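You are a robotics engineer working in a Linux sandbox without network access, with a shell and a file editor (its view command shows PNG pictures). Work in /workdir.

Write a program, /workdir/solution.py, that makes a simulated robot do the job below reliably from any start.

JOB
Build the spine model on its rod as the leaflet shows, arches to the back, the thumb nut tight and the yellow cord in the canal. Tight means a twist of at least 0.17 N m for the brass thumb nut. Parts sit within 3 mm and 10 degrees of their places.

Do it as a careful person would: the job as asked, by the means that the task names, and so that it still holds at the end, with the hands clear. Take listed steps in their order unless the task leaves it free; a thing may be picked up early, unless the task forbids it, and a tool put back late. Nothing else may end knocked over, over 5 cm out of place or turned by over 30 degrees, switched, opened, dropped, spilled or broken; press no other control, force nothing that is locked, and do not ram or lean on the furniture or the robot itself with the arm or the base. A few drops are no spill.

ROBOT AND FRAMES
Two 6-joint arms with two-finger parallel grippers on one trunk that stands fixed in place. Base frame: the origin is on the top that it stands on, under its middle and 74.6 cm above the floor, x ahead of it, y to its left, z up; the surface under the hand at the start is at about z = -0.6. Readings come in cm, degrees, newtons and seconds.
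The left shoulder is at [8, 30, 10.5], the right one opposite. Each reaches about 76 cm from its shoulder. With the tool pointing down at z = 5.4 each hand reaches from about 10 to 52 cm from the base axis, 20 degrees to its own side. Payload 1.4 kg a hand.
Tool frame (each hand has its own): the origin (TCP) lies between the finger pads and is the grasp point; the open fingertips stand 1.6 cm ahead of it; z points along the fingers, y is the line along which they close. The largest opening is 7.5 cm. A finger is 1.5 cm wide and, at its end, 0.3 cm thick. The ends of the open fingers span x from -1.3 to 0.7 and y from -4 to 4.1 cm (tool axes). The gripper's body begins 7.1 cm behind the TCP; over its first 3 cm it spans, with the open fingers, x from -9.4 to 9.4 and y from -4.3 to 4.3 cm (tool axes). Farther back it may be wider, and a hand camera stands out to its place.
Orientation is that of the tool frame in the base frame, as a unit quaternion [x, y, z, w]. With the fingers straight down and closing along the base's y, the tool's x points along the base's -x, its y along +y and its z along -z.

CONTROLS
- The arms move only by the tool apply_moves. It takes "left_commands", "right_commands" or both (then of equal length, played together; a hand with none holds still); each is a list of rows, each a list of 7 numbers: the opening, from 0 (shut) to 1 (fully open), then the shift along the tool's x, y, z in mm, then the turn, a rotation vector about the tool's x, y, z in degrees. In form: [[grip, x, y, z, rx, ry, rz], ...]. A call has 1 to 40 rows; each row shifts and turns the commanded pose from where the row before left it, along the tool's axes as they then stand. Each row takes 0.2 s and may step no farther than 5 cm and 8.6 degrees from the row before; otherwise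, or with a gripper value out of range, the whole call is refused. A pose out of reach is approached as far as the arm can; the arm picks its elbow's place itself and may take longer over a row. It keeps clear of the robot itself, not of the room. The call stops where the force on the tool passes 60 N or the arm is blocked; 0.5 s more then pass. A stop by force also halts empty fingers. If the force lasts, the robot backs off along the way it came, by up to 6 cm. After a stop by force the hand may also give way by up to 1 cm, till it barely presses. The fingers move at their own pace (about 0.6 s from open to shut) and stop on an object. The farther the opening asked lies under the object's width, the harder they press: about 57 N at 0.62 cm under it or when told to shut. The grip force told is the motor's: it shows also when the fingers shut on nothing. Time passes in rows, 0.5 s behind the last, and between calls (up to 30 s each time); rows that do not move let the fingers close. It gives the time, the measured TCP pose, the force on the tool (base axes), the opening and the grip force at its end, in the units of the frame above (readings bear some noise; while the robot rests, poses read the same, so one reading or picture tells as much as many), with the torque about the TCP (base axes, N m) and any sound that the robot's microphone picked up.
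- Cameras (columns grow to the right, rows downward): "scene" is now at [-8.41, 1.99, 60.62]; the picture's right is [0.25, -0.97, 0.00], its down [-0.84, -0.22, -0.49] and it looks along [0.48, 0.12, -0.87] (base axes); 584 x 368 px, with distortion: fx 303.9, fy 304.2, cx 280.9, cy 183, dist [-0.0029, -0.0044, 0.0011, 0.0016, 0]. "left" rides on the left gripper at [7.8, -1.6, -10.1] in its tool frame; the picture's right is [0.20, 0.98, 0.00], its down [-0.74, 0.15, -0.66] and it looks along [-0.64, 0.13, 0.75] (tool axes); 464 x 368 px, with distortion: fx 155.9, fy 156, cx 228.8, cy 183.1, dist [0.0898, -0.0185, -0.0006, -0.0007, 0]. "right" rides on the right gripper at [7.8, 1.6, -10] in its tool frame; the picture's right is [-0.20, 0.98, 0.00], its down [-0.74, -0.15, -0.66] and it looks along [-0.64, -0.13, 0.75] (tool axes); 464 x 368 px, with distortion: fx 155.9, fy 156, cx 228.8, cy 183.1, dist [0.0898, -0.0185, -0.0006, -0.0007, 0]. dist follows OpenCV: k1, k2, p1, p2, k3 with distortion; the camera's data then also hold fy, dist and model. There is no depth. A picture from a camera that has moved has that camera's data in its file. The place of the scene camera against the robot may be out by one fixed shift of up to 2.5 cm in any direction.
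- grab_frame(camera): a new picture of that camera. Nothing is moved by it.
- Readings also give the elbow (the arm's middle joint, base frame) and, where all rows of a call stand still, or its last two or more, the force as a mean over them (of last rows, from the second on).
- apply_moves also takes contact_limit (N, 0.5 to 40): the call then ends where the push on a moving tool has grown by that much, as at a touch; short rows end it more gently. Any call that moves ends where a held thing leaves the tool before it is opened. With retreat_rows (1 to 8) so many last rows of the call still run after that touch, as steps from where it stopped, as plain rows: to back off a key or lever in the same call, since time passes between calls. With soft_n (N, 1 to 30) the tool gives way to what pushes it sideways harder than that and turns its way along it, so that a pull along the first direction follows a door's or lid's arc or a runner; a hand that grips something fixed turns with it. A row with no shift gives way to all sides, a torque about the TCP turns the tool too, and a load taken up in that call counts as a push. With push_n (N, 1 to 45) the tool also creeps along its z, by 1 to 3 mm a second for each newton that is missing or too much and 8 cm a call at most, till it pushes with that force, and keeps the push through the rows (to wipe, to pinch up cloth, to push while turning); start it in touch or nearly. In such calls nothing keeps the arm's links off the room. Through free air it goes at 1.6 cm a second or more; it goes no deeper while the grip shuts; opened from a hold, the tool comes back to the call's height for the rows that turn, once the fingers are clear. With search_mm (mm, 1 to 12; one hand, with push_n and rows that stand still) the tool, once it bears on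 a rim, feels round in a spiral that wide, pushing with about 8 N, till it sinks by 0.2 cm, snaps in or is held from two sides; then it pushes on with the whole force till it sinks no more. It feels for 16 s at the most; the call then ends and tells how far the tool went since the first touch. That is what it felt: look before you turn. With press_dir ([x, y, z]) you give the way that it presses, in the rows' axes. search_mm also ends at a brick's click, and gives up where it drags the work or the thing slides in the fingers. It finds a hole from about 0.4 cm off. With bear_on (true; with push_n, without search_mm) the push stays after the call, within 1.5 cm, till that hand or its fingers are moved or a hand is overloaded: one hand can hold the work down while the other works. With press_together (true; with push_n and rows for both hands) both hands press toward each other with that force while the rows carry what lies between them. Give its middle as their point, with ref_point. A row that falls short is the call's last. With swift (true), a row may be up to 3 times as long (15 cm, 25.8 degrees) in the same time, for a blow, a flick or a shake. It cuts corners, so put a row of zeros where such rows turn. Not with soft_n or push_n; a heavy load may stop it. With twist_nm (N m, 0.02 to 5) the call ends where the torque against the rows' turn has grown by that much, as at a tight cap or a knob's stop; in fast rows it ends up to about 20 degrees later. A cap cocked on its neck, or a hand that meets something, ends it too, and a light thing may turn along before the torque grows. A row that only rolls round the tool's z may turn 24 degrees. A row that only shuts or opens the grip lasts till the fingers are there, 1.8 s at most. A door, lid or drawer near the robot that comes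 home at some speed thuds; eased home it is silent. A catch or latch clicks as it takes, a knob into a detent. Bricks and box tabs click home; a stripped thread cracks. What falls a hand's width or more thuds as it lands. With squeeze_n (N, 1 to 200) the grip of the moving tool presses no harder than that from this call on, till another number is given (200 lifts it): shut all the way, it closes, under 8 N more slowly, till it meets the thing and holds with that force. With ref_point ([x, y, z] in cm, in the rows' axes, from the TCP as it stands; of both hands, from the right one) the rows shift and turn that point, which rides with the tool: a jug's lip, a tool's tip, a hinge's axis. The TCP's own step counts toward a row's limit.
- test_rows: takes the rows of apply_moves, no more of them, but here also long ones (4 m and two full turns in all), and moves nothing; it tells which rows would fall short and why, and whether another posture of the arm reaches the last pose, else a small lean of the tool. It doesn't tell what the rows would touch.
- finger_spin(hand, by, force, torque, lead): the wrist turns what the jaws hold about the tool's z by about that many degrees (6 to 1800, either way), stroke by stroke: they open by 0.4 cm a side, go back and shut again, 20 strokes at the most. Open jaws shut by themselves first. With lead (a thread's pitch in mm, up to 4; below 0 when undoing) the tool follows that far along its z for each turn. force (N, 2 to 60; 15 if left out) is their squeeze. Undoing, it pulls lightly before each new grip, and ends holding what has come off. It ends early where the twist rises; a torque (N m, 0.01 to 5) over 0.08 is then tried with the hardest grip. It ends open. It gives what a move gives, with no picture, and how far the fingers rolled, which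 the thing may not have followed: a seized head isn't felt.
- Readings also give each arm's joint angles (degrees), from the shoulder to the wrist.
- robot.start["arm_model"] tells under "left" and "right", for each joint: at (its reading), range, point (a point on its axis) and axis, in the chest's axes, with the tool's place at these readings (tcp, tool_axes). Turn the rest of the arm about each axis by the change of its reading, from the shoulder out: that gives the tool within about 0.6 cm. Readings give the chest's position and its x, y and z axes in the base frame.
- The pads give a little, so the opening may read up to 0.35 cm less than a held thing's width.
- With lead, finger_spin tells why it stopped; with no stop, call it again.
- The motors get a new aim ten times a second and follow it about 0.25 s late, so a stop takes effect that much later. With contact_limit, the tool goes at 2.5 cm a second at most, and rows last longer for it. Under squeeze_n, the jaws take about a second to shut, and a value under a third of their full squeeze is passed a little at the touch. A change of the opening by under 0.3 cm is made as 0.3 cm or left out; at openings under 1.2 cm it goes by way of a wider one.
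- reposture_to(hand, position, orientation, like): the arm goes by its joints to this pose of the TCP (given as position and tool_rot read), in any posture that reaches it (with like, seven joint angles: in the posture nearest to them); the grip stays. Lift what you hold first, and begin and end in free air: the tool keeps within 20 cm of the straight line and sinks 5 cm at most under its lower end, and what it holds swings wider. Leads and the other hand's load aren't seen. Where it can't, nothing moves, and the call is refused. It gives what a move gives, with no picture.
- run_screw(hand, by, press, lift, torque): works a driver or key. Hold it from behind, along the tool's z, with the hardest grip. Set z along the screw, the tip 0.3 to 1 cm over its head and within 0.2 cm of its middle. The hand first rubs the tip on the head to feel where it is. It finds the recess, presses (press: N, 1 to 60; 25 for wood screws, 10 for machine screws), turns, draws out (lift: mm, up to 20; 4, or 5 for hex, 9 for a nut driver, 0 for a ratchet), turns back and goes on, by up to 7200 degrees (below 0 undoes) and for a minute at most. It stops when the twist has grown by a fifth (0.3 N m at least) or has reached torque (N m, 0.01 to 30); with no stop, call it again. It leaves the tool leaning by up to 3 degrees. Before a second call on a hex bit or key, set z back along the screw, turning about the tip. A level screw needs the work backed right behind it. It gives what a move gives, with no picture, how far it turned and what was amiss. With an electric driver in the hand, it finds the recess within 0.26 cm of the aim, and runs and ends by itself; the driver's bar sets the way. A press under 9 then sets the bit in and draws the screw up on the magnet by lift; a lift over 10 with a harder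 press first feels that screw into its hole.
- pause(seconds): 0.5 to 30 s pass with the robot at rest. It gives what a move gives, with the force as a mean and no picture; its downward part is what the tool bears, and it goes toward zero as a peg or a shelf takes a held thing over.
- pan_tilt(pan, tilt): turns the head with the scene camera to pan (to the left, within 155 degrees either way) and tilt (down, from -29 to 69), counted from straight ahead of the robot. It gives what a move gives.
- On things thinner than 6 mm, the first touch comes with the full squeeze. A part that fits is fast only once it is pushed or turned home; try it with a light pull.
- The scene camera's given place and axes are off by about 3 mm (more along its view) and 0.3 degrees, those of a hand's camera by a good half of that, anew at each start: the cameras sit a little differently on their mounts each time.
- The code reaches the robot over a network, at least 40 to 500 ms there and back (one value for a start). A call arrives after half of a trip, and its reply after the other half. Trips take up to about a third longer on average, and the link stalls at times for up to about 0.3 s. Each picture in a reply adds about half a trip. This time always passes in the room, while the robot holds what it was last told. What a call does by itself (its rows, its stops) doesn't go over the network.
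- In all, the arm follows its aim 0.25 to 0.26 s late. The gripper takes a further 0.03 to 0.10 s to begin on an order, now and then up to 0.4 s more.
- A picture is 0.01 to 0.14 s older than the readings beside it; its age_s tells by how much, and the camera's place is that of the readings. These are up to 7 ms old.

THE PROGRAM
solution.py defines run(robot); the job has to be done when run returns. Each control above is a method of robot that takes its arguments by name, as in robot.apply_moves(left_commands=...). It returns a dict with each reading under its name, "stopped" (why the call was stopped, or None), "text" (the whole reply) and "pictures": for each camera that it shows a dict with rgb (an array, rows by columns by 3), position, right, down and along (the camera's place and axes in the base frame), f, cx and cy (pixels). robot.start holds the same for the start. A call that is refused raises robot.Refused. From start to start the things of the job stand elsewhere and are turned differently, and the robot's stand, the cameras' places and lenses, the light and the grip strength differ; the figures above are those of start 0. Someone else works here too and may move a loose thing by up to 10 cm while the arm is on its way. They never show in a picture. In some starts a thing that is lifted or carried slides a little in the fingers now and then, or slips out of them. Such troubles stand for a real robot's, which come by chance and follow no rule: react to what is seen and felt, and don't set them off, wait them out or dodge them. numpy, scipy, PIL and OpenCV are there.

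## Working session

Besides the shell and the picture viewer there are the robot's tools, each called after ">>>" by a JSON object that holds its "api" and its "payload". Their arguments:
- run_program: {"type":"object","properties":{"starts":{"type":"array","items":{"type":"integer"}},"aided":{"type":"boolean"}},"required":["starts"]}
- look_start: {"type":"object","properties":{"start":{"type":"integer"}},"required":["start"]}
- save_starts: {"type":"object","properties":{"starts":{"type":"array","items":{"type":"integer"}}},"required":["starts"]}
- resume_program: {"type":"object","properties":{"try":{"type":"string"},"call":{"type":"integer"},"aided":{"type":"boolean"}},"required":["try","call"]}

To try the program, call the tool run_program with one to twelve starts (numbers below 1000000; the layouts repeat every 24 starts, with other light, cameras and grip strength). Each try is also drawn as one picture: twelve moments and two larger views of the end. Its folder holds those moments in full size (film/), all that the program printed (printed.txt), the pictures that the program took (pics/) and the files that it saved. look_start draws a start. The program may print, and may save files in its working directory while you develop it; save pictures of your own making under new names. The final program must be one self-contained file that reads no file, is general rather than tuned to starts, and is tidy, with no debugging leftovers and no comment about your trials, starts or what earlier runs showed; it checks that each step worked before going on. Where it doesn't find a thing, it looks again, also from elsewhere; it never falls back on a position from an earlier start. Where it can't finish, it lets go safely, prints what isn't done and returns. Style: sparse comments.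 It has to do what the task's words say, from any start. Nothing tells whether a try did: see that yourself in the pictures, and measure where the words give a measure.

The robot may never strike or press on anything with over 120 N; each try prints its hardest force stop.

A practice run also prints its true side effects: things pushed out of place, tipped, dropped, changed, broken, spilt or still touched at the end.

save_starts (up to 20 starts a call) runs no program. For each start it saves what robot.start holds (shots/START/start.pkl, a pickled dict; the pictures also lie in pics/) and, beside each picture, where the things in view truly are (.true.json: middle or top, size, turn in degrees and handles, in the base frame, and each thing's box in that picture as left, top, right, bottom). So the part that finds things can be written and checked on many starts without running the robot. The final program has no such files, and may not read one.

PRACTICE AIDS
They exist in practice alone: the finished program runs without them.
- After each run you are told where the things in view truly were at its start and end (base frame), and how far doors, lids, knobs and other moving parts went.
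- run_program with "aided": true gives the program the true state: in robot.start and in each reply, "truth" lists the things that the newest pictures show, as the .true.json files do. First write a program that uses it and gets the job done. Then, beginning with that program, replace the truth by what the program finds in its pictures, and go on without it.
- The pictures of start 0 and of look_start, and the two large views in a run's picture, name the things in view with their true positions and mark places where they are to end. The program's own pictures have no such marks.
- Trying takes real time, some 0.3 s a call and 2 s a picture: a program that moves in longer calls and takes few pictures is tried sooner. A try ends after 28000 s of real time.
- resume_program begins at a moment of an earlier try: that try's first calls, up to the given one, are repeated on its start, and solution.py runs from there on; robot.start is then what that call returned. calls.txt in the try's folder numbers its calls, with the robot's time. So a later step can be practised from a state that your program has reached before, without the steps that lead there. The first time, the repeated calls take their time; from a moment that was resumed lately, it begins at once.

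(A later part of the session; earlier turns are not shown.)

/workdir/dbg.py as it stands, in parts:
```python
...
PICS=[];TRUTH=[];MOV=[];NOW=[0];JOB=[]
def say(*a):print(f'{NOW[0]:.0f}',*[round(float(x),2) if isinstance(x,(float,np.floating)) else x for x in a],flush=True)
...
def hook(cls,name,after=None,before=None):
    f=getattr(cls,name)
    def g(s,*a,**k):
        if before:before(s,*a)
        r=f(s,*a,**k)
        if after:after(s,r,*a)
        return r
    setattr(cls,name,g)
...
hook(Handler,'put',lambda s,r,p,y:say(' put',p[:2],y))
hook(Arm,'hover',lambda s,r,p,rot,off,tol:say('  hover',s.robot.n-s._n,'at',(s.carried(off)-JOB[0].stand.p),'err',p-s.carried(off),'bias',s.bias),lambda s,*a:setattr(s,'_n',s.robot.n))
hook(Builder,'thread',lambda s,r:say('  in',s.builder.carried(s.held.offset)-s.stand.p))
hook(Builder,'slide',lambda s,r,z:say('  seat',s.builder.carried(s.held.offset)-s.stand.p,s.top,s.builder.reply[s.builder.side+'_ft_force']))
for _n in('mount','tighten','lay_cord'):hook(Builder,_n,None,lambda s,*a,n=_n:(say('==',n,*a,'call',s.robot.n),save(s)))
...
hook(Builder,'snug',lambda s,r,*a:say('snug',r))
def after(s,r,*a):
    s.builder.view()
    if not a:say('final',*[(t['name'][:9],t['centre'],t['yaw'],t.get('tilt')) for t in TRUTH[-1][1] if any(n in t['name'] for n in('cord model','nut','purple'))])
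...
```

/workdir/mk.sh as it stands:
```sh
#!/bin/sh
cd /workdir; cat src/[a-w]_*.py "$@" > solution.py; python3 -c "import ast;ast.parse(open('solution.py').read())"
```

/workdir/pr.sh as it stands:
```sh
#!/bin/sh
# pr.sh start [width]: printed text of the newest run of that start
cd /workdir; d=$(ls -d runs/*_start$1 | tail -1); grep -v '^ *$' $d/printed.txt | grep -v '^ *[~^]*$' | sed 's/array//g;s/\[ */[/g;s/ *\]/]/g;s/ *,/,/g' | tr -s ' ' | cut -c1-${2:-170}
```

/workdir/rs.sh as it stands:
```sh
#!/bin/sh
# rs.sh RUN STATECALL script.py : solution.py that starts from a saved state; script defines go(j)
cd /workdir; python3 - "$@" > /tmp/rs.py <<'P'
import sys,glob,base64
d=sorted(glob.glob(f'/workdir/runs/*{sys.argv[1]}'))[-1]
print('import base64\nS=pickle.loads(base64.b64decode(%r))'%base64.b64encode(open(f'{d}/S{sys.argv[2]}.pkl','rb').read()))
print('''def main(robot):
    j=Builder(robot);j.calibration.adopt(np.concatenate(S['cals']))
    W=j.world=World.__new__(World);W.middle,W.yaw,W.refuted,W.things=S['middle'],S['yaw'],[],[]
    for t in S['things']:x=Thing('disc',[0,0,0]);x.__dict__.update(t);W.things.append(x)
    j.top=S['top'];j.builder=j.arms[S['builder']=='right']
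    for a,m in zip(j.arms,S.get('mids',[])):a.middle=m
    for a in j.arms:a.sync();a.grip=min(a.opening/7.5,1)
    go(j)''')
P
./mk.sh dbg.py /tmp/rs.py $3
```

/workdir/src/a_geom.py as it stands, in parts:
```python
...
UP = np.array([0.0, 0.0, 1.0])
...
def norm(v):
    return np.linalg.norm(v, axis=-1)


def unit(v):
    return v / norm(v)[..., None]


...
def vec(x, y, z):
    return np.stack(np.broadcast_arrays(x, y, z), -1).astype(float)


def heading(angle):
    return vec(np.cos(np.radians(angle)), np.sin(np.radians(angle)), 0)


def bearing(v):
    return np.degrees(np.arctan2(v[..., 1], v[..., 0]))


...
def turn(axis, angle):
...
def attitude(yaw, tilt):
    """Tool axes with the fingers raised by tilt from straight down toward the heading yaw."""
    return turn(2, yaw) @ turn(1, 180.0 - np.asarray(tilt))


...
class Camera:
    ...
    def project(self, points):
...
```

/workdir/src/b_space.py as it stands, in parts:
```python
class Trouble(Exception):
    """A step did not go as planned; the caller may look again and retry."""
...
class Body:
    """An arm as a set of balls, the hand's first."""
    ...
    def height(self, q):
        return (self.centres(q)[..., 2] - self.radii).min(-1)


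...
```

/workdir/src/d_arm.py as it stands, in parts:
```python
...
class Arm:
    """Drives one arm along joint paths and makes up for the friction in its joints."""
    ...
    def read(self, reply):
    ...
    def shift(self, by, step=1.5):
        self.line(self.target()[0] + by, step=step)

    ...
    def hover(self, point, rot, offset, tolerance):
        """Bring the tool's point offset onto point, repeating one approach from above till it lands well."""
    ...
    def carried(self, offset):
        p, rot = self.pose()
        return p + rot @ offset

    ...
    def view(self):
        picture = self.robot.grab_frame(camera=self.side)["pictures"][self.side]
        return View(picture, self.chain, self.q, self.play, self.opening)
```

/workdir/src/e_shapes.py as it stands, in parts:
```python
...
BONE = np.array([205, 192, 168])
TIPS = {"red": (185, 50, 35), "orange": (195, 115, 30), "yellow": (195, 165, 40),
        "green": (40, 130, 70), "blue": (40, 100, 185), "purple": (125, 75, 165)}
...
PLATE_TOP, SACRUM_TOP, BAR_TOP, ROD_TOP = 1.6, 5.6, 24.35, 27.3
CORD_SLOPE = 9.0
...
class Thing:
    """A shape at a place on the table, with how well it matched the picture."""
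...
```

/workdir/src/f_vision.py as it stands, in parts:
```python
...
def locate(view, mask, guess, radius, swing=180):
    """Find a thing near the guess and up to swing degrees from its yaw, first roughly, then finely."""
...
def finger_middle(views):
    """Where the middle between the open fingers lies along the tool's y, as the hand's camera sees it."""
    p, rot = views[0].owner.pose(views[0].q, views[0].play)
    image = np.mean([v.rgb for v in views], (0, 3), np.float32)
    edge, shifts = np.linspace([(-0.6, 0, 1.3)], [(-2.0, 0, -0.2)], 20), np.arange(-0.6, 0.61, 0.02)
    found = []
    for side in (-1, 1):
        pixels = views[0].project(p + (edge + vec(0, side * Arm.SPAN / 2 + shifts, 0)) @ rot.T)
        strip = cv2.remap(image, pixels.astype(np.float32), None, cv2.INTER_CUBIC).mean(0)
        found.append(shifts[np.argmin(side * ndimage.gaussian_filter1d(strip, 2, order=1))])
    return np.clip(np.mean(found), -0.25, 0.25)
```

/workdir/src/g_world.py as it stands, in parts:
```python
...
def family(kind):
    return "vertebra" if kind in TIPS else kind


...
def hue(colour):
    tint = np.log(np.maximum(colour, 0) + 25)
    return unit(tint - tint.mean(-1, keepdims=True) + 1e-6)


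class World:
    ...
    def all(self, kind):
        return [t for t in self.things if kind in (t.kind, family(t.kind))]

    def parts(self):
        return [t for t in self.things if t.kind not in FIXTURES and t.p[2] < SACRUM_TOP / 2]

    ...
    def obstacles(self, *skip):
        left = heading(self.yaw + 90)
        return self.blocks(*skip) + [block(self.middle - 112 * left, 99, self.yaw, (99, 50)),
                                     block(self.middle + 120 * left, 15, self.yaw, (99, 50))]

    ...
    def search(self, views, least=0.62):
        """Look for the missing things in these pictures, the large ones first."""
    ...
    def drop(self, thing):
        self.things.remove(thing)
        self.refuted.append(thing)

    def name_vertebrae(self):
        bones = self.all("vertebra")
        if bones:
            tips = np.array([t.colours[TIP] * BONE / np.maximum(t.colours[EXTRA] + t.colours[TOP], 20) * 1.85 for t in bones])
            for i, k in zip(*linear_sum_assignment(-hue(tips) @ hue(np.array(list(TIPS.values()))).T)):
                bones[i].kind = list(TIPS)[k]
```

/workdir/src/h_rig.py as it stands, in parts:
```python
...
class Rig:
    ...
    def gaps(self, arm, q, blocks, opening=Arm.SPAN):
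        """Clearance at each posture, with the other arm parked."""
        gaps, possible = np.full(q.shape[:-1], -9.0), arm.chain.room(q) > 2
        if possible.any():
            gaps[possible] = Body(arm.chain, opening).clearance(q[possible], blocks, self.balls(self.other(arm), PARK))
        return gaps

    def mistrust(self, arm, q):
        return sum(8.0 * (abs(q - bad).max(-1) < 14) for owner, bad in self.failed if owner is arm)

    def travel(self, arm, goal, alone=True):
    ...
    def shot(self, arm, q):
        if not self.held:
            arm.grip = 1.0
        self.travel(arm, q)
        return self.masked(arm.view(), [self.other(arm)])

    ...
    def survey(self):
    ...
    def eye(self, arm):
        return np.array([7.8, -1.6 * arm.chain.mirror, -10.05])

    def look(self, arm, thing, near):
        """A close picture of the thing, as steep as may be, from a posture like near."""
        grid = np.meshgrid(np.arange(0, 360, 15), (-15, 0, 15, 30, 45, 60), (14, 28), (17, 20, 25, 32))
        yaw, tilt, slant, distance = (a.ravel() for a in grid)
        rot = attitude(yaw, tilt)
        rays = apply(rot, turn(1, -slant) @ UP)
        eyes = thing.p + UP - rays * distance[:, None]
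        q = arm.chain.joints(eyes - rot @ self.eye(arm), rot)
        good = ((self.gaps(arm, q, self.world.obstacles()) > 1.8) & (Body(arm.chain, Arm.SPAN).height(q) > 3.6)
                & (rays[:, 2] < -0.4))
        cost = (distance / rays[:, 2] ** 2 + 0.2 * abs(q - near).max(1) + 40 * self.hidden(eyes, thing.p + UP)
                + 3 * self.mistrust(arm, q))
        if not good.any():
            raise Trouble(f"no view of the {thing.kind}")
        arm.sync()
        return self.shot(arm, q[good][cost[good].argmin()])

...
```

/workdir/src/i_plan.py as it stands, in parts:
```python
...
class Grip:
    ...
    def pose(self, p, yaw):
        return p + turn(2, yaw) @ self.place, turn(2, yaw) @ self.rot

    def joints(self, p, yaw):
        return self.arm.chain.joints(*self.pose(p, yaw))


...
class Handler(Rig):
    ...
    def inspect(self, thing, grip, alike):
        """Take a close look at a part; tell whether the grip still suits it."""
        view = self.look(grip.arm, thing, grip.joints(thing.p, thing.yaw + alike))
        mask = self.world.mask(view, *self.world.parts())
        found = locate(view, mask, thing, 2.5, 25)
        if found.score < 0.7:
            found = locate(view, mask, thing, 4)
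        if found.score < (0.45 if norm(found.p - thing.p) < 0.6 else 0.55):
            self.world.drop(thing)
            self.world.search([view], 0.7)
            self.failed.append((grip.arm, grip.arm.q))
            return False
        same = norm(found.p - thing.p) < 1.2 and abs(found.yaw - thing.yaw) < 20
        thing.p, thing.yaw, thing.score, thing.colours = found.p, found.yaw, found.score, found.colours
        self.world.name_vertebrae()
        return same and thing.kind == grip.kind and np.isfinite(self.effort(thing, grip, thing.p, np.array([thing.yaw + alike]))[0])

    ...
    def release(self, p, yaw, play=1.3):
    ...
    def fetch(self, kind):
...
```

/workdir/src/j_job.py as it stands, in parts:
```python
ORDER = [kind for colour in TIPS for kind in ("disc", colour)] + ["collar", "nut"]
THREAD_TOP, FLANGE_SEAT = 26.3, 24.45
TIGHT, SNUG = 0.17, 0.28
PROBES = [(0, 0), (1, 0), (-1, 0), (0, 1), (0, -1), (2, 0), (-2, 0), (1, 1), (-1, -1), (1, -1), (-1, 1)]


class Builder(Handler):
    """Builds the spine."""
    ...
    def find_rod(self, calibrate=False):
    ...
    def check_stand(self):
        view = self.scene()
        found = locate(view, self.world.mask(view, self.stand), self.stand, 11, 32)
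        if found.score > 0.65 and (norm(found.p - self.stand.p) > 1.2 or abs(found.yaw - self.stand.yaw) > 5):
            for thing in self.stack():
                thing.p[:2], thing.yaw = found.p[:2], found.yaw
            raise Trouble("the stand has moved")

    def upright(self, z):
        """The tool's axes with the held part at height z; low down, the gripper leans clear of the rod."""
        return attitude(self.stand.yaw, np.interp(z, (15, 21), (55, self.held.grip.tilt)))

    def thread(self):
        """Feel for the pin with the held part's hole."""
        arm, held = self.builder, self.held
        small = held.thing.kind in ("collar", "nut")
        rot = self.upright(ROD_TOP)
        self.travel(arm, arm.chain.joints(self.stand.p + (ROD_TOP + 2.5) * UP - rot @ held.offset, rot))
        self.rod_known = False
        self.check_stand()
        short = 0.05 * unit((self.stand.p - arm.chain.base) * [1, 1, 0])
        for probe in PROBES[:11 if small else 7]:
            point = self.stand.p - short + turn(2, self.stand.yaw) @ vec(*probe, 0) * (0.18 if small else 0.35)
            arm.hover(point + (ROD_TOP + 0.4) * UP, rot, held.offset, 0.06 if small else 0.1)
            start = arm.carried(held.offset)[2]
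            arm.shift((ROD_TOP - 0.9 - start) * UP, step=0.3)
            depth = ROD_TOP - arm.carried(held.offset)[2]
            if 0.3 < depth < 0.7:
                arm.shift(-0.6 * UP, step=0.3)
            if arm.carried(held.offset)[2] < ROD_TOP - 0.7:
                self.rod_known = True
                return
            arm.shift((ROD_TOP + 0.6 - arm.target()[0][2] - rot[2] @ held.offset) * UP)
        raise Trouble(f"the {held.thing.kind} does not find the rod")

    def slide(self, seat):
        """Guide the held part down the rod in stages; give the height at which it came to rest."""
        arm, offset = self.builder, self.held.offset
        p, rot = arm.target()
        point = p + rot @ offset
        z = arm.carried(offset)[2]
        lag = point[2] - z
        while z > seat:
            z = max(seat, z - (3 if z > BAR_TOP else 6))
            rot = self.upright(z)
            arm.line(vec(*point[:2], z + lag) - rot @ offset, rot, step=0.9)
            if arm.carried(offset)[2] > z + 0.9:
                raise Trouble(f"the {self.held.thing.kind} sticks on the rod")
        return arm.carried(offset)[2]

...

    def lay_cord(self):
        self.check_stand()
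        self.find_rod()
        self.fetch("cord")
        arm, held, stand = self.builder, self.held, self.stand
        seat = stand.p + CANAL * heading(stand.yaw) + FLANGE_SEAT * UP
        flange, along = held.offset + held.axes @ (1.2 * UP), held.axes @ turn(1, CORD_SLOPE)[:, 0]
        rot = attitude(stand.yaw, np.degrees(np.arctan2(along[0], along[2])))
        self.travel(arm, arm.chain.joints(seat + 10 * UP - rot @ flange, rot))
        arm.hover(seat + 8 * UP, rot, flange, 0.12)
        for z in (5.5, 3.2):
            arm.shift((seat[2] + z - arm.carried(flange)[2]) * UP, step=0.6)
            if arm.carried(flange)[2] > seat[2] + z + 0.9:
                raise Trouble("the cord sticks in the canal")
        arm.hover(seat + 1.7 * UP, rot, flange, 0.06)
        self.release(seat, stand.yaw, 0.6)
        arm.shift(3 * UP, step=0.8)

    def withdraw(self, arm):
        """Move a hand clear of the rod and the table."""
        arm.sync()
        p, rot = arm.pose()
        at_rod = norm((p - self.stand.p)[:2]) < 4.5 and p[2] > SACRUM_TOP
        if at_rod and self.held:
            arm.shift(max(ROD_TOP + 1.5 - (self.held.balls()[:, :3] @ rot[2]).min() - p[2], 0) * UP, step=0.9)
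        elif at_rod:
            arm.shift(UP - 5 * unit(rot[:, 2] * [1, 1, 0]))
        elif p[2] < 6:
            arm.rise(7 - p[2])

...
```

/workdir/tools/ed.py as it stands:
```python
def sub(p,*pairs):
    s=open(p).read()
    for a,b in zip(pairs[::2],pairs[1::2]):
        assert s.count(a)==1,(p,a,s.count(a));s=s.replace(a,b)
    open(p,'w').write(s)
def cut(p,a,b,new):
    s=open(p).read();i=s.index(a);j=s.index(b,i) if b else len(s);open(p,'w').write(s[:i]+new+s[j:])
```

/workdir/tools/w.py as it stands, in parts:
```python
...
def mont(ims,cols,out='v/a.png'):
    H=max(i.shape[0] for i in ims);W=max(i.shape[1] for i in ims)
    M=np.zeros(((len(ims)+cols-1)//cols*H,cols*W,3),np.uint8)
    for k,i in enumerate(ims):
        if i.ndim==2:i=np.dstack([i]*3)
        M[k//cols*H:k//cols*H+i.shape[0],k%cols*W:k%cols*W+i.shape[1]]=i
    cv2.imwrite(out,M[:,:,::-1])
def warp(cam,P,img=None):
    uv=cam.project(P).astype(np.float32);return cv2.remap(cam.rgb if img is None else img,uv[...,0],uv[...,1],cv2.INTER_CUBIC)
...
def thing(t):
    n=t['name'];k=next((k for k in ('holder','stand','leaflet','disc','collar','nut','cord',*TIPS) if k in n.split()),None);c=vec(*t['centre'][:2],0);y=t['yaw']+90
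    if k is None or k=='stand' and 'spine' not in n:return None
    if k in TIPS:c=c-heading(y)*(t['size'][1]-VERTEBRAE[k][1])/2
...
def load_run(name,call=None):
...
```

```bash
cd /workdir && cat > x4.py <<'P'
def main(robot):
    j=Builder(robot);views=j.survey();arm=j.arms[0];L=j.world.all('leaflet')[0]
    j.builder=j.arms[1]
    for y,z,d in((-15,6,13),(-15,6,10),(-7,6,11),(-7,7,9),(-15,7,8)):
        point=L.p+turn(2,L.yaw)@vec(0.573*z-9.7,y,z)
        g=np.meshgrid(np.arange(-80,81,10),np.arange(-10,100,10),np.arange(-180,180,30),(-15,0,15),(20,30,45))
        yaw,tilt,roll,az,el=(a.ravel() for a in g)
        rot=attitude(L.yaw+yaw,tilt)@turn(2,roll);ray=heading(L.yaw+az)*np.cos(np.radians(el))[:,None]-np.outer(np.sin(np.radians(el)),UP)
        q=arm.chain.joints(point-d*ray-rot@j.eye(arm),rot);c=np.sum(ray*(rot@unit(vec(-.3,0,.95))),1)
        ok=(j.gaps(arm,q,j.world.obstacles())>1.5)&(Body(arm.chain,7.5).height(q)>4.5)
        if ok.any():
            say(y,z,d,c[ok].max())
            try:j.shot(arm,q[ok][c[ok].argmax()])
            except Trouble as e:say(e)
P
./mk.sh dbg.py x4.py
```

```text
(no output)
```

>>> {"api": "run_program", "payload": {"starts": [55], "aided": true}}

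```text
start 55: the program ran to its end; ended at 37 s after 20 calls; force stops 0; side effects: none; picture: runs/028_start55/film.png
truly, at the start (base frame, cm): spinal disc middle [34.3, -65.4, -0.5], turned 158.0 degrees; red tipped vertebra middle [37.9, 10.4, 0.4], turned -162.0 degrees; spinal disc middle [24.6, -65.9, -0.5], turned 98.0 degrees; orange tipped vertebra middle [20.5, -15.9, 0.4], turned 145.0 degrees; spinal disc middle [30.8, -35.3, -0.5], turned -142.0 degrees; yellow tipped vertebra middle [14.2, 16.3, 0.4], turned -93.0 degrees; spinal disc middle [42.1, -57.9, -0.5], turned 150.0 degrees; green tipped vertebra middle [38.9, -3.6, 0.3], turned 91.0 degrees; spinal disc middle [60.9, -30.2, -0.5], turned 7.0 degrees; blue tipped vertebra middle [25.7, 26.2, 0.3], turned -4.0 degrees; purple tipped vertebra middle [28.4, 5.8, 0.2], turned -175.0 degrees; spinal cord model middle [41.2, -35.7, -0.1], turned 75.0 degrees; brass thumb nut middle [58.9, -23.9, -0.2], turned 75.0 degrees; spine stand middle [38.6, -18.5, 12.8], turned -84.0 degrees; cord holder middle [51.1, -56.4, 3.0], turned -84.0 degrees; leaflet middle [60.6, 3.6, 12.4], turned -78.0 degrees
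truly, at the end (base frame, cm): spinal disc middle [34.3, -65.4, -0.5], turned 158.0 degrees; red tipped vertebra middle [37.9, 10.4, 0.4], turned -162.0 degrees; spinal disc middle [24.6, -65.9, -0.5], turned 98.0 degrees; orange tipped vertebra middle [20.5, -15.9, 0.4], turned 145.0 degrees; spinal disc middle [30.8, -35.3, -0.5], turned -142.0 degrees; yellow tipped vertebra middle [14.2, 16.3, 0.4], turned -93.0 degrees; spinal disc middle [42.1, -57.9, -0.5], turned 150.0 degrees; green tipped vertebra middle [38.9, -3.6, 0.3], turned 91.0 degrees; spinal disc middle [60.9, -30.2, -0.5], turned 7.0 degrees; spinal disc middle [70.1, -48.3, -0.5], turned -82.0 degrees; purple tipped vertebra middle [28.4, 5.8, 0.2], turned -175.0 degrees; black collar middle [60.6, -58.3, -0.4], turned -167.0 degrees; spinal cord model middle [41.2, -35.7, -0.1], turned 75.0 degrees; brass thumb nut middle [58.9, -23.9, -0.2], turned 75.0 degrees; leaflet middle [61.0, 3.6, 12.4], turned -77.0 degrees; spine stand middle [38.6, -18.5, 12.8], turned -84.0 degrees
```

```bash
cd /workdir && ./pr.sh 55 100; cat > /tmp/t.py <<'P'
exec(open('tools/w.py').read())
D,V,W,ch=load_run('028_start55')
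L=Thing('leaflet',vec(60.3,3.8,0),12)
ims=[]
for v in V[3:]:
    y,s=np.meshgrid(np.arange(2,-22,-.034),np.arange(14,0,-.034));z=s*.868
    ims.append(warp(v,L.p+vec(.573*z-9.7,y,z)@turn(2,12).T))
mont(ims[:4],2)
P
python3 /tmp/t.py
```

```text
16 survey sta(38,-19)0.76 lea(62,3)0.86 hol(52,-58)0.71 gre(42,-3)0.83 red(38,13)0.78 pur(28,9)0.76 
16 -15 6 13 0.88
27 -15 6 10 0.79
29 -7 6 11 0.83
33 -7 7 9 0.76
35 -15 7 8 0.66
37 end 8.13
```

View /workdir/v/a.png

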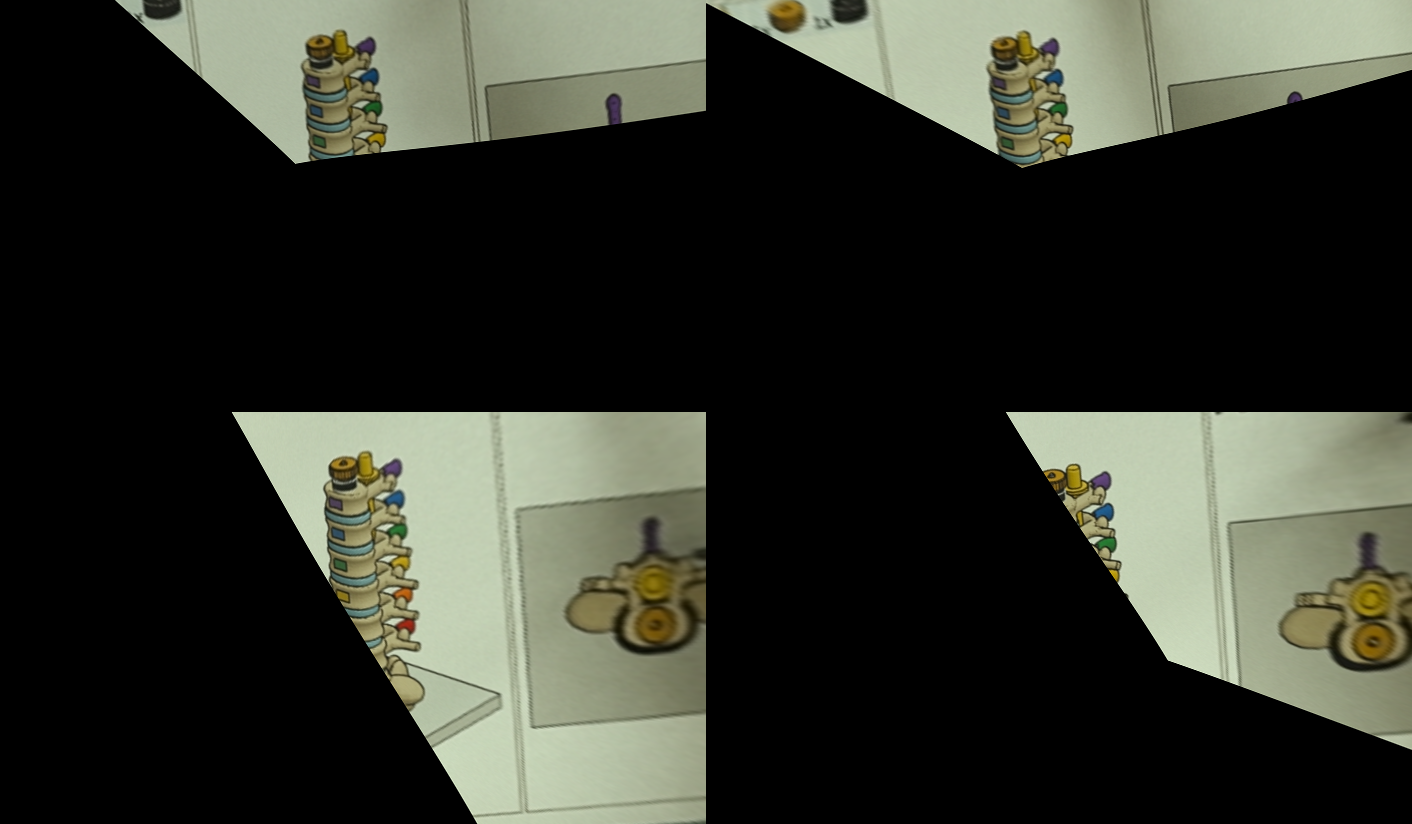

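```bash
cd /workdir && cat > /tmp/t.py <<'P'
exec(open('tools/w.py').read())
D,V,W,ch=load_run('028_start55')
L=Thing('leaflet',vec(60.3,3.8,0),12)
ims=[]
for i,cx,cy in((6,1372-706,600-412),(5,654,588-412),(3,335,62)):
    a=np.arange(-75,75,1/3);y,s=np.meshgrid(2-.034*(cx+a),14-.034*(cy+a));z=s*.868
    if i==3:y,s=np.meshgrid(2-.034*(cx+a*.6),14-.034*(cy+a*.6));z=s*.868
    im=warp(V[i],L.p+vec(.573*z-9.7,y,z)@turn(2,12).T).astype(np.float32);im=np.clip(1.2*(im+1.0*(im-cv2.GaussianBlur(im,(0,0),6))),0,255).astype(np.uint8);ims.append(im)
mont(ims,3)
P
python3 /tmp/t.py
```

```text
(no output)
```

View /workdir/v/a.png

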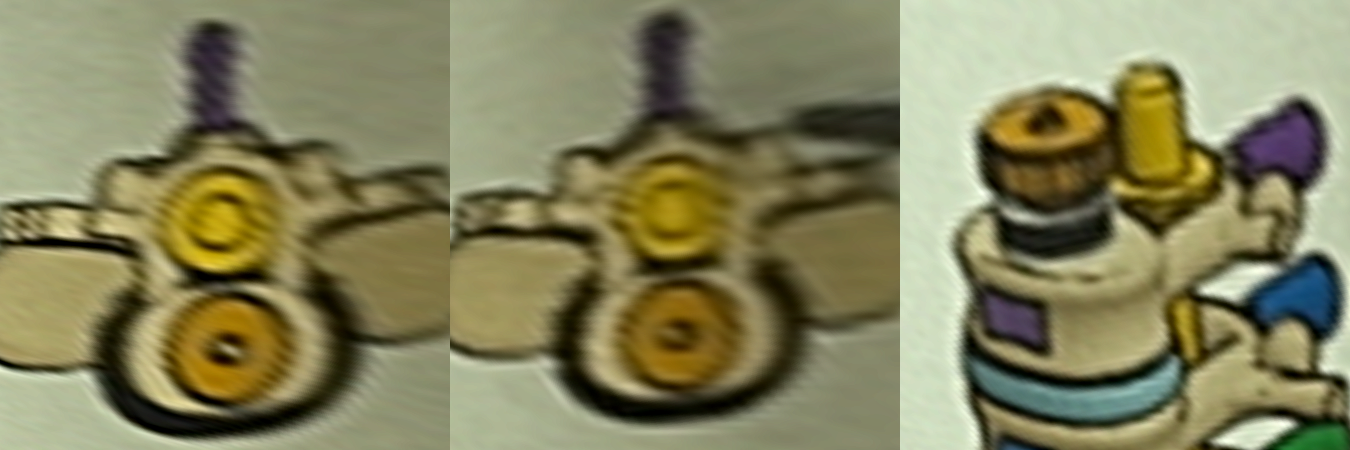

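```bash
cd /workdir && python3 - <<'P'
exec(open('tools/ed.py').read())
sub('src/f_vision.py','''    p, rot = views[0].owner.pose(views[0].q, views[0].play)
''','''    poses = [(v, *v.owner.pose(v.q, v.play)) for v in views]
''','''        pixels = views[0].project(p + (edge + vec(0, side * Arm.SPAN / 2 + shifts, 0)) @ rot.T)
''','''        points = edge + vec(0, side * Arm.SPAN / 2 + shifts, 0)
        pixels = np.mean([v.project(p + points @ rot.T) for v, p, rot in poses], 0)
''')
sub('src/g_world.py','''    tint = np.log(np.maximum(colour, 0) + 25)
    return unit(tint - tint.mean(-1, keepdims=True) + 1e-6)
''','''    return unit(colour - np.mean(colour, -1, keepdims=True) + 1e-6)
''','''        bones = self.all("vertebra")
        if bones:
''','''        bones = [t for t in self.parts() if family(t.kind) == "vertebra"]
        names = [name for name in TIPS if all(t in bones for t in self.all(name))]
        if bones:
''','''hue(np.array(list(TIPS.values()))).T)):
                bones[i].kind = list(TIPS)[k]''','''hue([TIPS[name] for name in names]).T)):
                bones[i].kind = names[k]''')
sub('src/e_shapes.py','"red": (185, 50, 35), "orange": (195, 115, 30), "yellow": (195, 165, 40)','"red": (185, 60, 35), "orange": (195, 105, 30), "yellow": (195, 155, 40)')
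sub('src/h_rig.py','''    def look(self, arm, thing, near):
        """A close picture of the thing, as steep as may be, from a posture like near."""''','''    def look(self, arm, thing, near, earlier):
        """A close, steep picture of the thing from a posture like near, along another line than the earlier ones."""''',
'''+ 3 * self.mistrust(arm, q))''','''+ 3 * self.mistrust(arm, q) + sum(60 * (rays @ unit(thing.p - v.p) > 0.88) for v in earlier))''')
cut('src/i_plan.py','''        """Take a close look at a part''','''        self.world.name_vertebrae()''','''        """Take a close look at a part, and another if it is unclear; tell whether the grip still suits it."""
        views, found = [], Thing(thing.kind, thing.p)
        while len(views) < 2 and found.score < 0.58:
            views.append(self.look(grip.arm, thing, grip.joints(thing.p, thing.yaw + alike), views))
            mask = self.world.mask(views[-1], *self.world.parts())
            for radius, swing in ((2.5, 25), (4, 180)):
                if found.score < 0.7:
                    found = max(found, locate(views[-1], mask, thing, radius, swing), key=lambda t: t.score)
        if found.score < (0.45 if norm(found.p - thing.p) < 0.8 else 0.55):
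            self.world.drop(thing)
            self.world.search(views, 0.7)
            return False
        same = norm(found.p - thing.p) < 1.2 and abs(found.yaw - thing.yaw) < 20
        thing.p, thing.yaw, thing.score = found.p, found.yaw, found.score
        thing.colours = (thing.colours + found.colours) / 2
''')
sub('src/j_job.py','''THREAD_TOP, FLANGE_SEAT = 26.3, 24.45
''','''THREAD_TOP, NUT_TOP, FLANGE_SEAT = 26.3, 27.05, 24.45
# how far behind the rod the cord belongs, and where its flange just clears the nut
CORD_PLACE, FLANGE_CLEAR = 2.8, 2.45
''','''PROBES = [(0, 0), (1, 0), (-1, 0), (0, 1), (0, -1), (2, 0), (-2, 0), (1, 1), (-1, -1), (1, -1), (-1, 1)]
''','')
cut('src/j_job.py','''    def thread(self):''','''    def slide(''','''    def sinks(self, point, rot, offset, tolerance):
        """Let a point of the tool down onto this place; tell whether it sinks in."""
        arm = self.builder
        arm.hover(point + 0.4 * UP, rot, offset, tolerance)
        arm.shift((point[2] - 0.9 - arm.carried(offset)[2]) * UP, step=0.3)
        if 0.3 < point[2] - arm.carried(offset)[2] < 0.7:
            arm.shift(-0.6 * UP, step=0.3)
        return point[2] - arm.carried(offset)[2] > 0.7

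    def thread(self):
        """Feel for the pin with the held part's hole, always at the likeliest place that is left."""
        arm, held = self.builder, self.held
        catch, count = (0.1, 26) if held.thing.kind in ("collar", "nut") else (0.2, 12)
        rot = self.upright(ROD_TOP)
        self.travel(arm, arm.chain.joints(self.stand.p + (ROD_TOP + 2.5) * UP - rot @ held.offset, rot))
        self.rod_known = False
        self.check_stand()
        steps = np.arange(-40, 41) * catch / 6
        spots = vec(steps, steps[:, None], 0)
        chance = (1 + (norm(spots * [1, 1.5, 0]) / (0.2 + catch)) ** 2) ** -2.5
        spots = spots @ turn(2, -self.stand.yaw) + self.stand.p - 0.05 * heading(bearing(self.stand.p - arm.chain.base))
        for _ in range(count):
            spot = spots.reshape(-1, 3)[ndimage.gaussian_filter(chance, 3).argmax()]
            self.rod_known = self.sinks(spot + ROD_TOP * UP, rot, held.offset, 0.06 + catch / 4)
            if self.rod_known:
                return
            chance *= 1 - 0.92 * np.exp(-(norm((spots - arm.carried(held.offset))[..., :2]) / catch / 1.1) ** 4)
            arm.shift(1.5 * UP)
        raise Trouble(f"the {held.thing.kind} does not find the rod")

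''')
cut('src/j_job.py','''    def lay_cord(self):''','''    def withdraw(''','''    def gauge(self, rot, flange):
        """Feel how far behind the rod the cord's flange slips past the nut."""
        arm, back = self.builder, heading(self.stand.yaw)
        near, far, aim = 1.0, 4.2, FLANGE_CLEAR + 0.1
        for _ in range(8):
            passed = self.sinks(self.stand.p + aim * back + (NUT_TOP + 0.15) * UP, rot, flange, 0.1)
            at = (arm.carried(flange) - self.stand.p) @ back
            near, far = (near, min(far, at)) if passed else (max(near, at), far)
            arm.shift(1.5 * UP)
            if far - near < 0.2:
                return (near + far) / 2
            aim += np.clip((near + far) / 2 - at, -0.25, 0.25)
        raise Trouble("the cord's flange does not find the nut's edge")

    def lay_cord(self):
        self.check_stand()
        self.find_rod()
        self.fetch("cord")
        arm, held, stand, back = self.builder, self.held, self.stand, heading(self.stand.yaw)
        seat = stand.p + CORD_PLACE * back + FLANGE_SEAT * UP
        flange, along = held.offset + held.axes @ (1.2 * UP), held.axes @ turn(1, CORD_SLOPE)[:, 0]
        rot = attitude(stand.yaw, np.degrees(np.arctan2(along[0], along[2])))

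        def check(height):
            if arm.carried(flange)[2] > seat[2] + height + 0.6:
                raise Trouble("the cord sticks in the canal")

        self.travel(arm, arm.chain.joints(seat + 10 * UP - rot @ flange, rot))
        arm.hover(seat + 8 * UP - 0.2 * back, rot, flange, 0.12)
        for height in (5.5, 3.8):
            arm.shift((seat[2] + height - arm.carried(flange)[2]) * UP, step=0.6)
            check(height)
        flange = flange + (FLANGE_CLEAR - self.gauge(rot, flange)) * back @ rot
        arm.hover(seat + 1.7 * UP, rot, flange, 0.07)
        check(1.7)
        self.release(seat, stand.yaw, 0.9)
        arm.shift(3 * UP, step=0.8)

''')
sub('dbg.py','''def after(s''','''hook(Builder,'sinks',lambda s,r,p,rot,off,tol:say('  sinks',r,(p-s.stand.p)@turn(2,s.stand.yaw),(s.builder.carried(off)-s.stand.p)@turn(2,s.stand.yaw)))
hook(Builder,'gauge',lambda s,r,*a:say('gauge',r))
def after(s''','''hook(Builder,'thread',lambda s,r:say('  in',s.builder.carried(s.held.offset)-s.stand.p))
''','',"s.builder.carried(s.held.offset)-s.stand.p,s.top","(s.builder.carried(s.held.offset)-s.stand.p)@turn(2,s.stand.yaw),s.top","(s.carried(off)-JOB[0].stand.p),","(s.carried(off)-JOB[0].stand.p)@turn(2,JOB[0].stand.yaw),")
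P
ls runs/027_start49/*.pkl | tr '\n' ' '; cat x2.py; sed -n '707,714p' runs/027_start49/calls.txt | cut -c1-100
```

```text
runs/027_start49/D.pkl runs/027_start49/S112.pkl runs/027_start49/S149.pkl runs/027_start49/S170.pkl runs/027_start49/S206.pkl runs/027_start49/S228.pkl runs/027_start49/S263.pkl runs/027_start49/S283.pkl runs/027_start49/S320.pkl runs/027_start49/S352.pkl runs/027_start49/S386.pkl runs/027_start49/S405.pkl runs/027_start49/S429.pkl runs/027_start49/S496.pkl runs/027_start49/S51.pkl runs/027_start49/S515.pkl runs/027_start49/S684.pkl def tell(j,*names):
    j.builder.view()
    say('   ',*[(t['name'][:9],t['centre'],t['yaw'],t.get('tilt')) for t in TRUTH[-1][1] if any(n in t['name'] for n in names)])
def go(j):
    j.world.all('nut')[0].p[2]=25.62;j.builder.middle[1]=.09
    hook(Builder,'stroke',lambda s,r,*a:say('stroke',r,bearing(s.builder.pose()[1][:,2]),MOV[-1][3]['right_ft_force'],MOV[-1][3]['right_position']))
    hook(Builder,'twist',lambda s,r:(say('twist',r,bearing(s.builder.target()[1][:,2]),bearing(s.builder.pose()[1][:,2]),s.builder.reply['left_ft_force']),tell(s,'nut')))
    j.tighten();tell(j,'nut','purple')
    arm=j.builder
    j.lay_cord();say('heading',bearing(arm.pose()[1][:,2]));arm.shift(-3*arm.pose()[1][:,2]);tell(j,'cord model','nut','purple')
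707 1391.0 s apply_moves
708 1392.7 s apply_moves
709 1393.9 s reposture_to
710 1395.5 s apply_moves
711 1396.0 s grab_frame
712 1398.3 s apply_moves
713 1400.5 s apply_moves
714 1401.8 s apply_moves
```

```bash
cd /workdir && cat > x5.py <<'P'
def tell(j):
    j.builder.view();T={t['name']:t for t in TRUTH[-1][1]};c,n=T.get('spinal cord model'),T.get('brass thumb nut')
    if c and n:
        say('   true',(np.array(c['centre'])-n['centre'])@turn(2,7)+26.35*UP,c['tilt'],c['yaw'],j.held and (j.builder.carried(j.held.offset+j.held.axes@(1.2*UP+2.45*turn(1,9)[:,0]))-j.stand.p)@turn(2,7))
def go(j):
    c=j.world.all('cord')[0];c.p=vec(27.41,-31.45,0);c.yaw=180;j.builder.middle[1]=-.055;j.stand.p=vec(38.4,-7.03,0);j.stand.yaw=7.6
    j.check_stand=j.find_rod=lambda:0
    hook(Handler,'pick',lambda s,*a:tell(s));hook(Arm,'hover',lambda s,*a:tell(j));hook(Builder,'sinks',lambda s,*a:tell(j))
    j.lay_cord();tell(j)
P
./rs.sh 027_start49 684 x5.py
```

```text
(no output)
```

>>> {"api": "resume_program", "payload": {"try": "027_start49", "call": 708, "aided": true}}

```text
start 49: the program ran to its end; ended at 1451 s after 42 calls; force stops 0; side effects: none; picture: runs/029_start49/film.png
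truly, at the start (base frame, cm): spinal disc middle [52.7, -10.1, -0.5], turned 99.0 degrees; red tipped vertebra middle [39.9, 24.0, 0.3], turned -81.0 degrees; spinal disc middle [25.5, -21.4, -0.5], turned -128.0 degrees; orange tipped vertebra middle [17.3, -1.0, 0.3], turned -101.0 degrees; spinal disc middle [46.0, -27.2, -0.5], turned -111.0 degrees; yellow tipped vertebra middle [29.5, 42.5, 0.3], turned 102.0 degrees; spinal disc middle [51.6, -19.6, -0.5], turned 35.0 degrees; green tipped vertebra middle [41.4, 11.8, 0.3], turned 47.0 degrees; spinal disc middle [13.4, -20.1, -0.5], turned 13.0 degrees; blue tipped vertebra middle [12.7, 16.9, 0.3], turned -145.0 degrees; spinal disc middle [55.2, -26.0, -0.5], turned 176.0 degrees; purple tipped vertebra middle [25.3, 14.5, 0.2], turned -57.0 degrees; black collar middle [31.3, -39.3, -0.5], turned 46.0 degrees; spinal cord model middle [46.5, -36.0, -0.1], turned 113.0 degrees; brass thumb nut middle [37.1, -34.7, -0.2], turned 160.0 degrees; leaflet middle [59.2, 24.3, 12.3], turned -77.0 degrees
truly, at the end (base frame, cm): spinal disc middle [38.0, -6.8, 8.3], turned 97.0 degrees; red tipped vertebra middle [40.6, -6.4, 6.7], turned -82.0 degrees; spinal disc middle [37.9, -6.8, 14.9], turned -83.0 degrees; orange tipped vertebra middle [40.7, -6.5, 10.0], turned -83.0 degrees; yellow tipped vertebra middle [40.7, -6.5, 13.3], turned -83.0 degrees; spinal disc middle [37.9, -6.8, 21.2], turned 97.0 degrees; green tipped vertebra middle [40.7, -6.5, 16.5], turned -84.0 degrees; spinal disc middle [38.0, -6.8, 18.1], turned 98.0 degrees; blue tipped vertebra middle [40.7, -6.4, 19.7], turned -83.0 degrees; spinal disc middle [38.0, -6.8, 11.6], turned -83.0 degrees; purple tipped vertebra middle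 [40.8, -6.4, 22.7], turned -83.0 degrees; black collar middle [37.9, -6.8, 24.3], turned 83.0 degrees; spinal cord model middle [40.7, -6.7, 21.0], turned 70.0 degrees; brass thumb nut middle [38.0, -6.8, 25.4], turned 155.0 degrees; spine stand middle [39.2, -6.7, 12.7], turned -82.0 degrees; leaflet middle [59.2, 24.3, 12.3], turned -77.0 degrees
```

```bash
cd /workdir; ./pr.sh 49 130
```

```text
1395 == lay_cord call 2
1398 look 0 cord True [27.2 -30.84] [-0.21 0.61] 182.78 0.78 (([24.5, -31.3, -0.1]), 89.0, 82)
1406 pick cord right 180 -20 open 1.09 off [-0.09 0. -0.12]
1406 true [-16.36 -22.47 5.35] 83 88.0 [-16.43 -22.17 5.39]
1414 hover 2 at [2.63 -0.05 32.39] err [-0.04 0.04 0.06] bias [-0.17 0.1 0.21]
1414 true [1.81 -0.02 29.75] 3 71.0 [2.61 -0.04 29.94]
1422 hover 2 at [2.6 0. 27.54] err [-0.05 -0.01 0.06] bias [-0.31 0.05 0.06]
1422 true [1.91 -0.03 24.95] 0 71.0 [2.61 0.02 25.09]
1425 sinks False [2.55 -0. 27.2] [2.66 0.07 27.25]
1425 true [2.03 0.15 24.65] 1 71.0 [2.72 0.13 24.8]
1432 hover 3 at [2.75 0.04 27.64] err [0.06 -0.03 -0.04] bias [0.09 -0.25 0.23]
1432 true [2.11 -0.06 25.05] 1 72.0 [2.72 0.04 25.19]
1436 sinks True [2.8 0. 27.2] [2.94 -0.03 26.02]
1436 true [2.31 -0.08 23.45] 1 71.0 [2.96 -0.01 23.57]
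1440 hover 1 at [2.7 -0.08 27.64] err [-0.05 0.07 -0.04] bias [0.05 -0.2 0.2]
1440 true [2.1 -0.16 25.05] 0 72.0 [2.68 -0.07 25.19]
1442 sinks False [2.66 -0. 27.2] [2.85 -0.04 27.23]
1442 true [2.31 -0.08 24.65] 1 71.0 [2.9 0.01 24.78]
1444 gauge 2.89
1446 hover 1 at [2.79 0.05 26.09] err [0.02 -0.04 0.06] bias [0.07 -0.23 0.25]
1446 true [2.62 -0.02 23.55] 1 72.0 [3.21 0.06 23.63]
1450 final ('purple ti', [40.8, -6.4, 22.7], -83.0, 0) ('spinal co', [40.7, -6.7, 21.0], 70.0, 5) ('brass thu', [38.0, -6.8, 25.4]
1450 true [2.69 -0.23 21.95] 5 70.0 None
1450 end 1.63
```

```bash
cd /workdir
cat > x6.py <<'P'
def tell(j):
    j.builder.view();T={t['name']:t for t in TRUTH[-1][1]};c,n=T.get('spinal cord model'),T.get('brass thumb nut')
    if c:say('   true',(np.array(c['centre'])-[37.95,-6.8,25.4])@turn(2,7.3)+26.35*UP,c['tilt'],c['yaw'],c['foot_top_z'])
def go(j):
    c=j.world.all('cord')[0];c.p=vec(27.41,-31.45,0);c.yaw=180;j.builder.middle[1]=-.055;j.stand.p=vec(38.4,-7.03,0);j.stand.yaw=7.6
    j.check_stand=j.find_rod=lambda:0
    hook(Handler,'release',lambda s,*a:tell(s),lambda s,*a:tell(s))
    j.lay_cord();arm=j.builder
    for yaw,tilt,back,z in((7,42,3,34),(80,50,5,31),(-45,45,6,30),(80,40,3,33)):
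        q=arm.chain.joints(j.stand.p+2*heading(7)-back*heading(yaw)+z*UP,attitude(yaw,tilt))
        if j.gaps(arm,q[None],j.world.obstacles())[0]>1:j.shot(arm,q);say(yaw,len(PICS)-1)
    tell(j)
P
./rs.sh 027_start49 684 x6.py
```

```text
(no output)
```

>>> {"api": "resume_program", "payload": {"try": "027_start49", "call": 708, "aided": true}}

```text
start 49: the program ran to its end; ended at 1447 s after 35 calls; force stops 0; side effects: none; picture: runs/030_start49/film.png
truly, at the start (base frame, cm): spinal disc middle [52.7, -10.1, -0.5], turned 99.0 degrees; red tipped vertebra middle [39.9, 24.0, 0.3], turned -81.0 degrees; spinal disc middle [25.5, -21.4, -0.5], turned -128.0 degrees; orange tipped vertebra middle [17.3, -1.0, 0.3], turned -101.0 degrees; spinal disc middle [46.0, -27.2, -0.5], turned -111.0 degrees; yellow tipped vertebra middle [29.5, 42.5, 0.3], turned 102.0 degrees; spinal disc middle [51.6, -19.6, -0.5], turned 35.0 degrees; green tipped vertebra middle [41.4, 11.8, 0.3], turned 47.0 degrees; spinal disc middle [13.4, -20.1, -0.5], turned 13.0 degrees; blue tipped vertebra middle [12.7, 16.9, 0.3], turned -145.0 degrees; spinal disc middle [55.2, -26.0, -0.5], turned 176.0 degrees; purple tipped vertebra middle [25.3, 14.5, 0.2], turned -57.0 degrees; black collar middle [31.3, -39.3, -0.5], turned 46.0 degrees; spinal cord model middle [46.5, -36.0, -0.1], turned 113.0 degrees; brass thumb nut middle [37.1, -34.7, -0.2], turned 160.0 degrees; leaflet middle [59.2, 24.3, 12.3], turned -77.0 degrees
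truly, at the end (base frame, cm): spinal disc middle [38.0, -6.8, 8.3], turned 97.0 degrees; red tipped vertebra middle [40.6, -6.4, 6.7], turned -82.0 degrees; spinal disc middle [37.9, -6.8, 14.9], turned -83.0 degrees; orange tipped vertebra middle [40.7, -6.5, 10.0], turned -83.0 degrees; yellow tipped vertebra middle [40.7, -6.5, 13.3], turned -83.0 degrees; spinal disc middle [37.9, -6.8, 21.2], turned 97.0 degrees; green tipped vertebra middle [40.7, -6.5, 16.5], turned -84.0 degrees; spinal disc middle [38.0, -6.8, 18.1], turned 98.0 degrees; blue tipped vertebra middle [40.7, -6.4, 19.7], turned -83.0 degrees; spinal disc middle [38.0, -6.8, 11.6], turned -83.0 degrees; purple tipped vertebra middle [40.8, -6.4, 22.7], turned -83.0 degrees; black collar middle [37.9, -6.8, 24.3], turned 83.0 degrees; spinal cord model middle [40.8, -6.7, 21.0], turned 71.0 degrees; brass thumb nut middle [38.0, -6.8, 25.4], turned 155.0 degrees; spine stand middle [39.2, -6.7, 12.7], turned -82.0 degrees; leaflet middle [59.2, 24.3, 12.3], turned -77.0 degrees
```

```bash
cd /workdir; ./pr.sh 49 130 | tail -14; cat > tools/cv.py <<'P'
exec(open('tools/w.py').read())
D,V,W,ch=load_run('_start49')
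c=vec(38.4,-7.03,25.3)+2.2*heading(7.6);ims=[]
for v in V[1:]:
    f=unit(c-v.p);r=unit(np.cross(f,UP));u=np.cross(r,f);a=np.linspace(-3.5,3.5,340)
    ims.append(np.clip(warp(v,c+a[None,:,None]*r-a[:,None,None]*u)*1.3,0,255).astype(np.uint8))
mont(ims[:8],4)
P
python3 tools/cv.py
```

```text
1414 hover 2 at [2.68 -0.03 32.27] err [-0.08 0.02 0.18] bias [-0.11 0.11 0.37]
1421 hover 2 at [2.61 -0.02 27.62] err [-0.06 0.01 -0.02] bias [-0.28 0.07 0.18]
1423 sinks False [2.55 -0. 27.2] [2.69 0.02 27.27]
1429 hover 3 at [2.75 0.07 27.51] err [0.06 -0.07 0.09] bias [0.08 -0.15 0.34]
1431 sinks False [2.8 0. 27.2] [3.01 0.07 27.26]
1436 hover 2 at [3.11 -0.06 27.64] err [-0.07 0.05 -0.04] bias [0.06 -0.19 0.33]
1438 sinks True [3.05 -0. 27.2] [3.1 -0.09 26.3]
1439 gauge 3.05
1441 hover 1 at [2.74 0.03 26.16] err [0.06 -0.03 -0.01] bias [0.11 -0.21 0.32]
1441 true [2.75 -0.15 23.55] 1 71.0 [17.9, 27.2]
1443 true [2.84 -0.26 21.95] 6 71.0 [16.3, 25.8]
1445 final ('purple ti', [40.8, -6.4, 22.7], -83.0, 0) ('spinal co', [40.8, -6.7, 21.0], 71.0, 6) ('brass thu', [38.0, -6.8, 25.4]
1445 true [2.84 -0.26 21.95] 6 71.0 [16.3, 25.8]
1445 end 0.54
```

View /workdir/v/a.png

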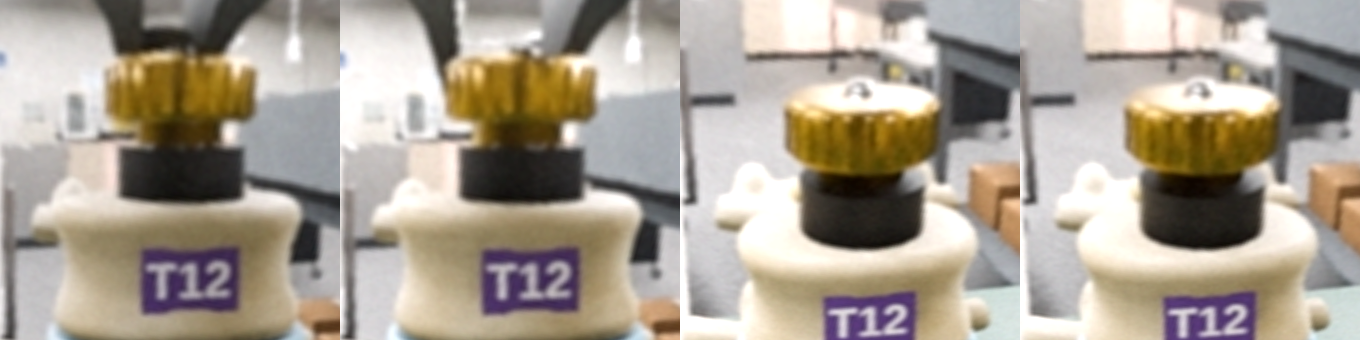

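```bash
cd /workdir && python3 - <<'P'
s=open('x6.py').read();s=s[:s.index('    for yaw,tilt')]+'''    point=j.stand.p+2.8*heading(7)+25*UP
    for arm,az,el in((j.arms[1],80,5),(j.arms[1],70,40),(j.arms[0],-80,5),(j.arms[0],-60,40)):
        g=np.meshgrid(np.arange(-80,81,10),np.arange(0,110,10),np.arange(-120,121,30),(-20,-10,0,10,20),(-10,0,10),(12,15))
        yaw,tilt,roll,a,e,d=(a.ravel() for a in g)
        rot=attitude(az+yaw,tilt)@turn(2,roll);ray=heading(7+az+a)*np.cos(np.radians(el+e))[:,None]-np.outer(np.sin(np.radians(el+e)),UP)
        q=arm.chain.joints(point-d[:,None]*ray-rot@j.eye(arm),rot);c=np.sum(ray*(rot@unit(vec(-.2,0,.98))),1)
        k=c>.92;q=q[k];cost=(abs(a)+abs(e)+3*d)[k];ok=j.gaps(arm,q,j.world.obstacles())>1.5
        if ok.any():j.shot(arm,q[ok][cost[ok].argmin()]);say(az,el,cost[ok].min())
    tell(j)
'''
open('x6.py','w').write(s)
P
./rs.sh 027_start49 684 x6.py
```

```text
(no output)
```

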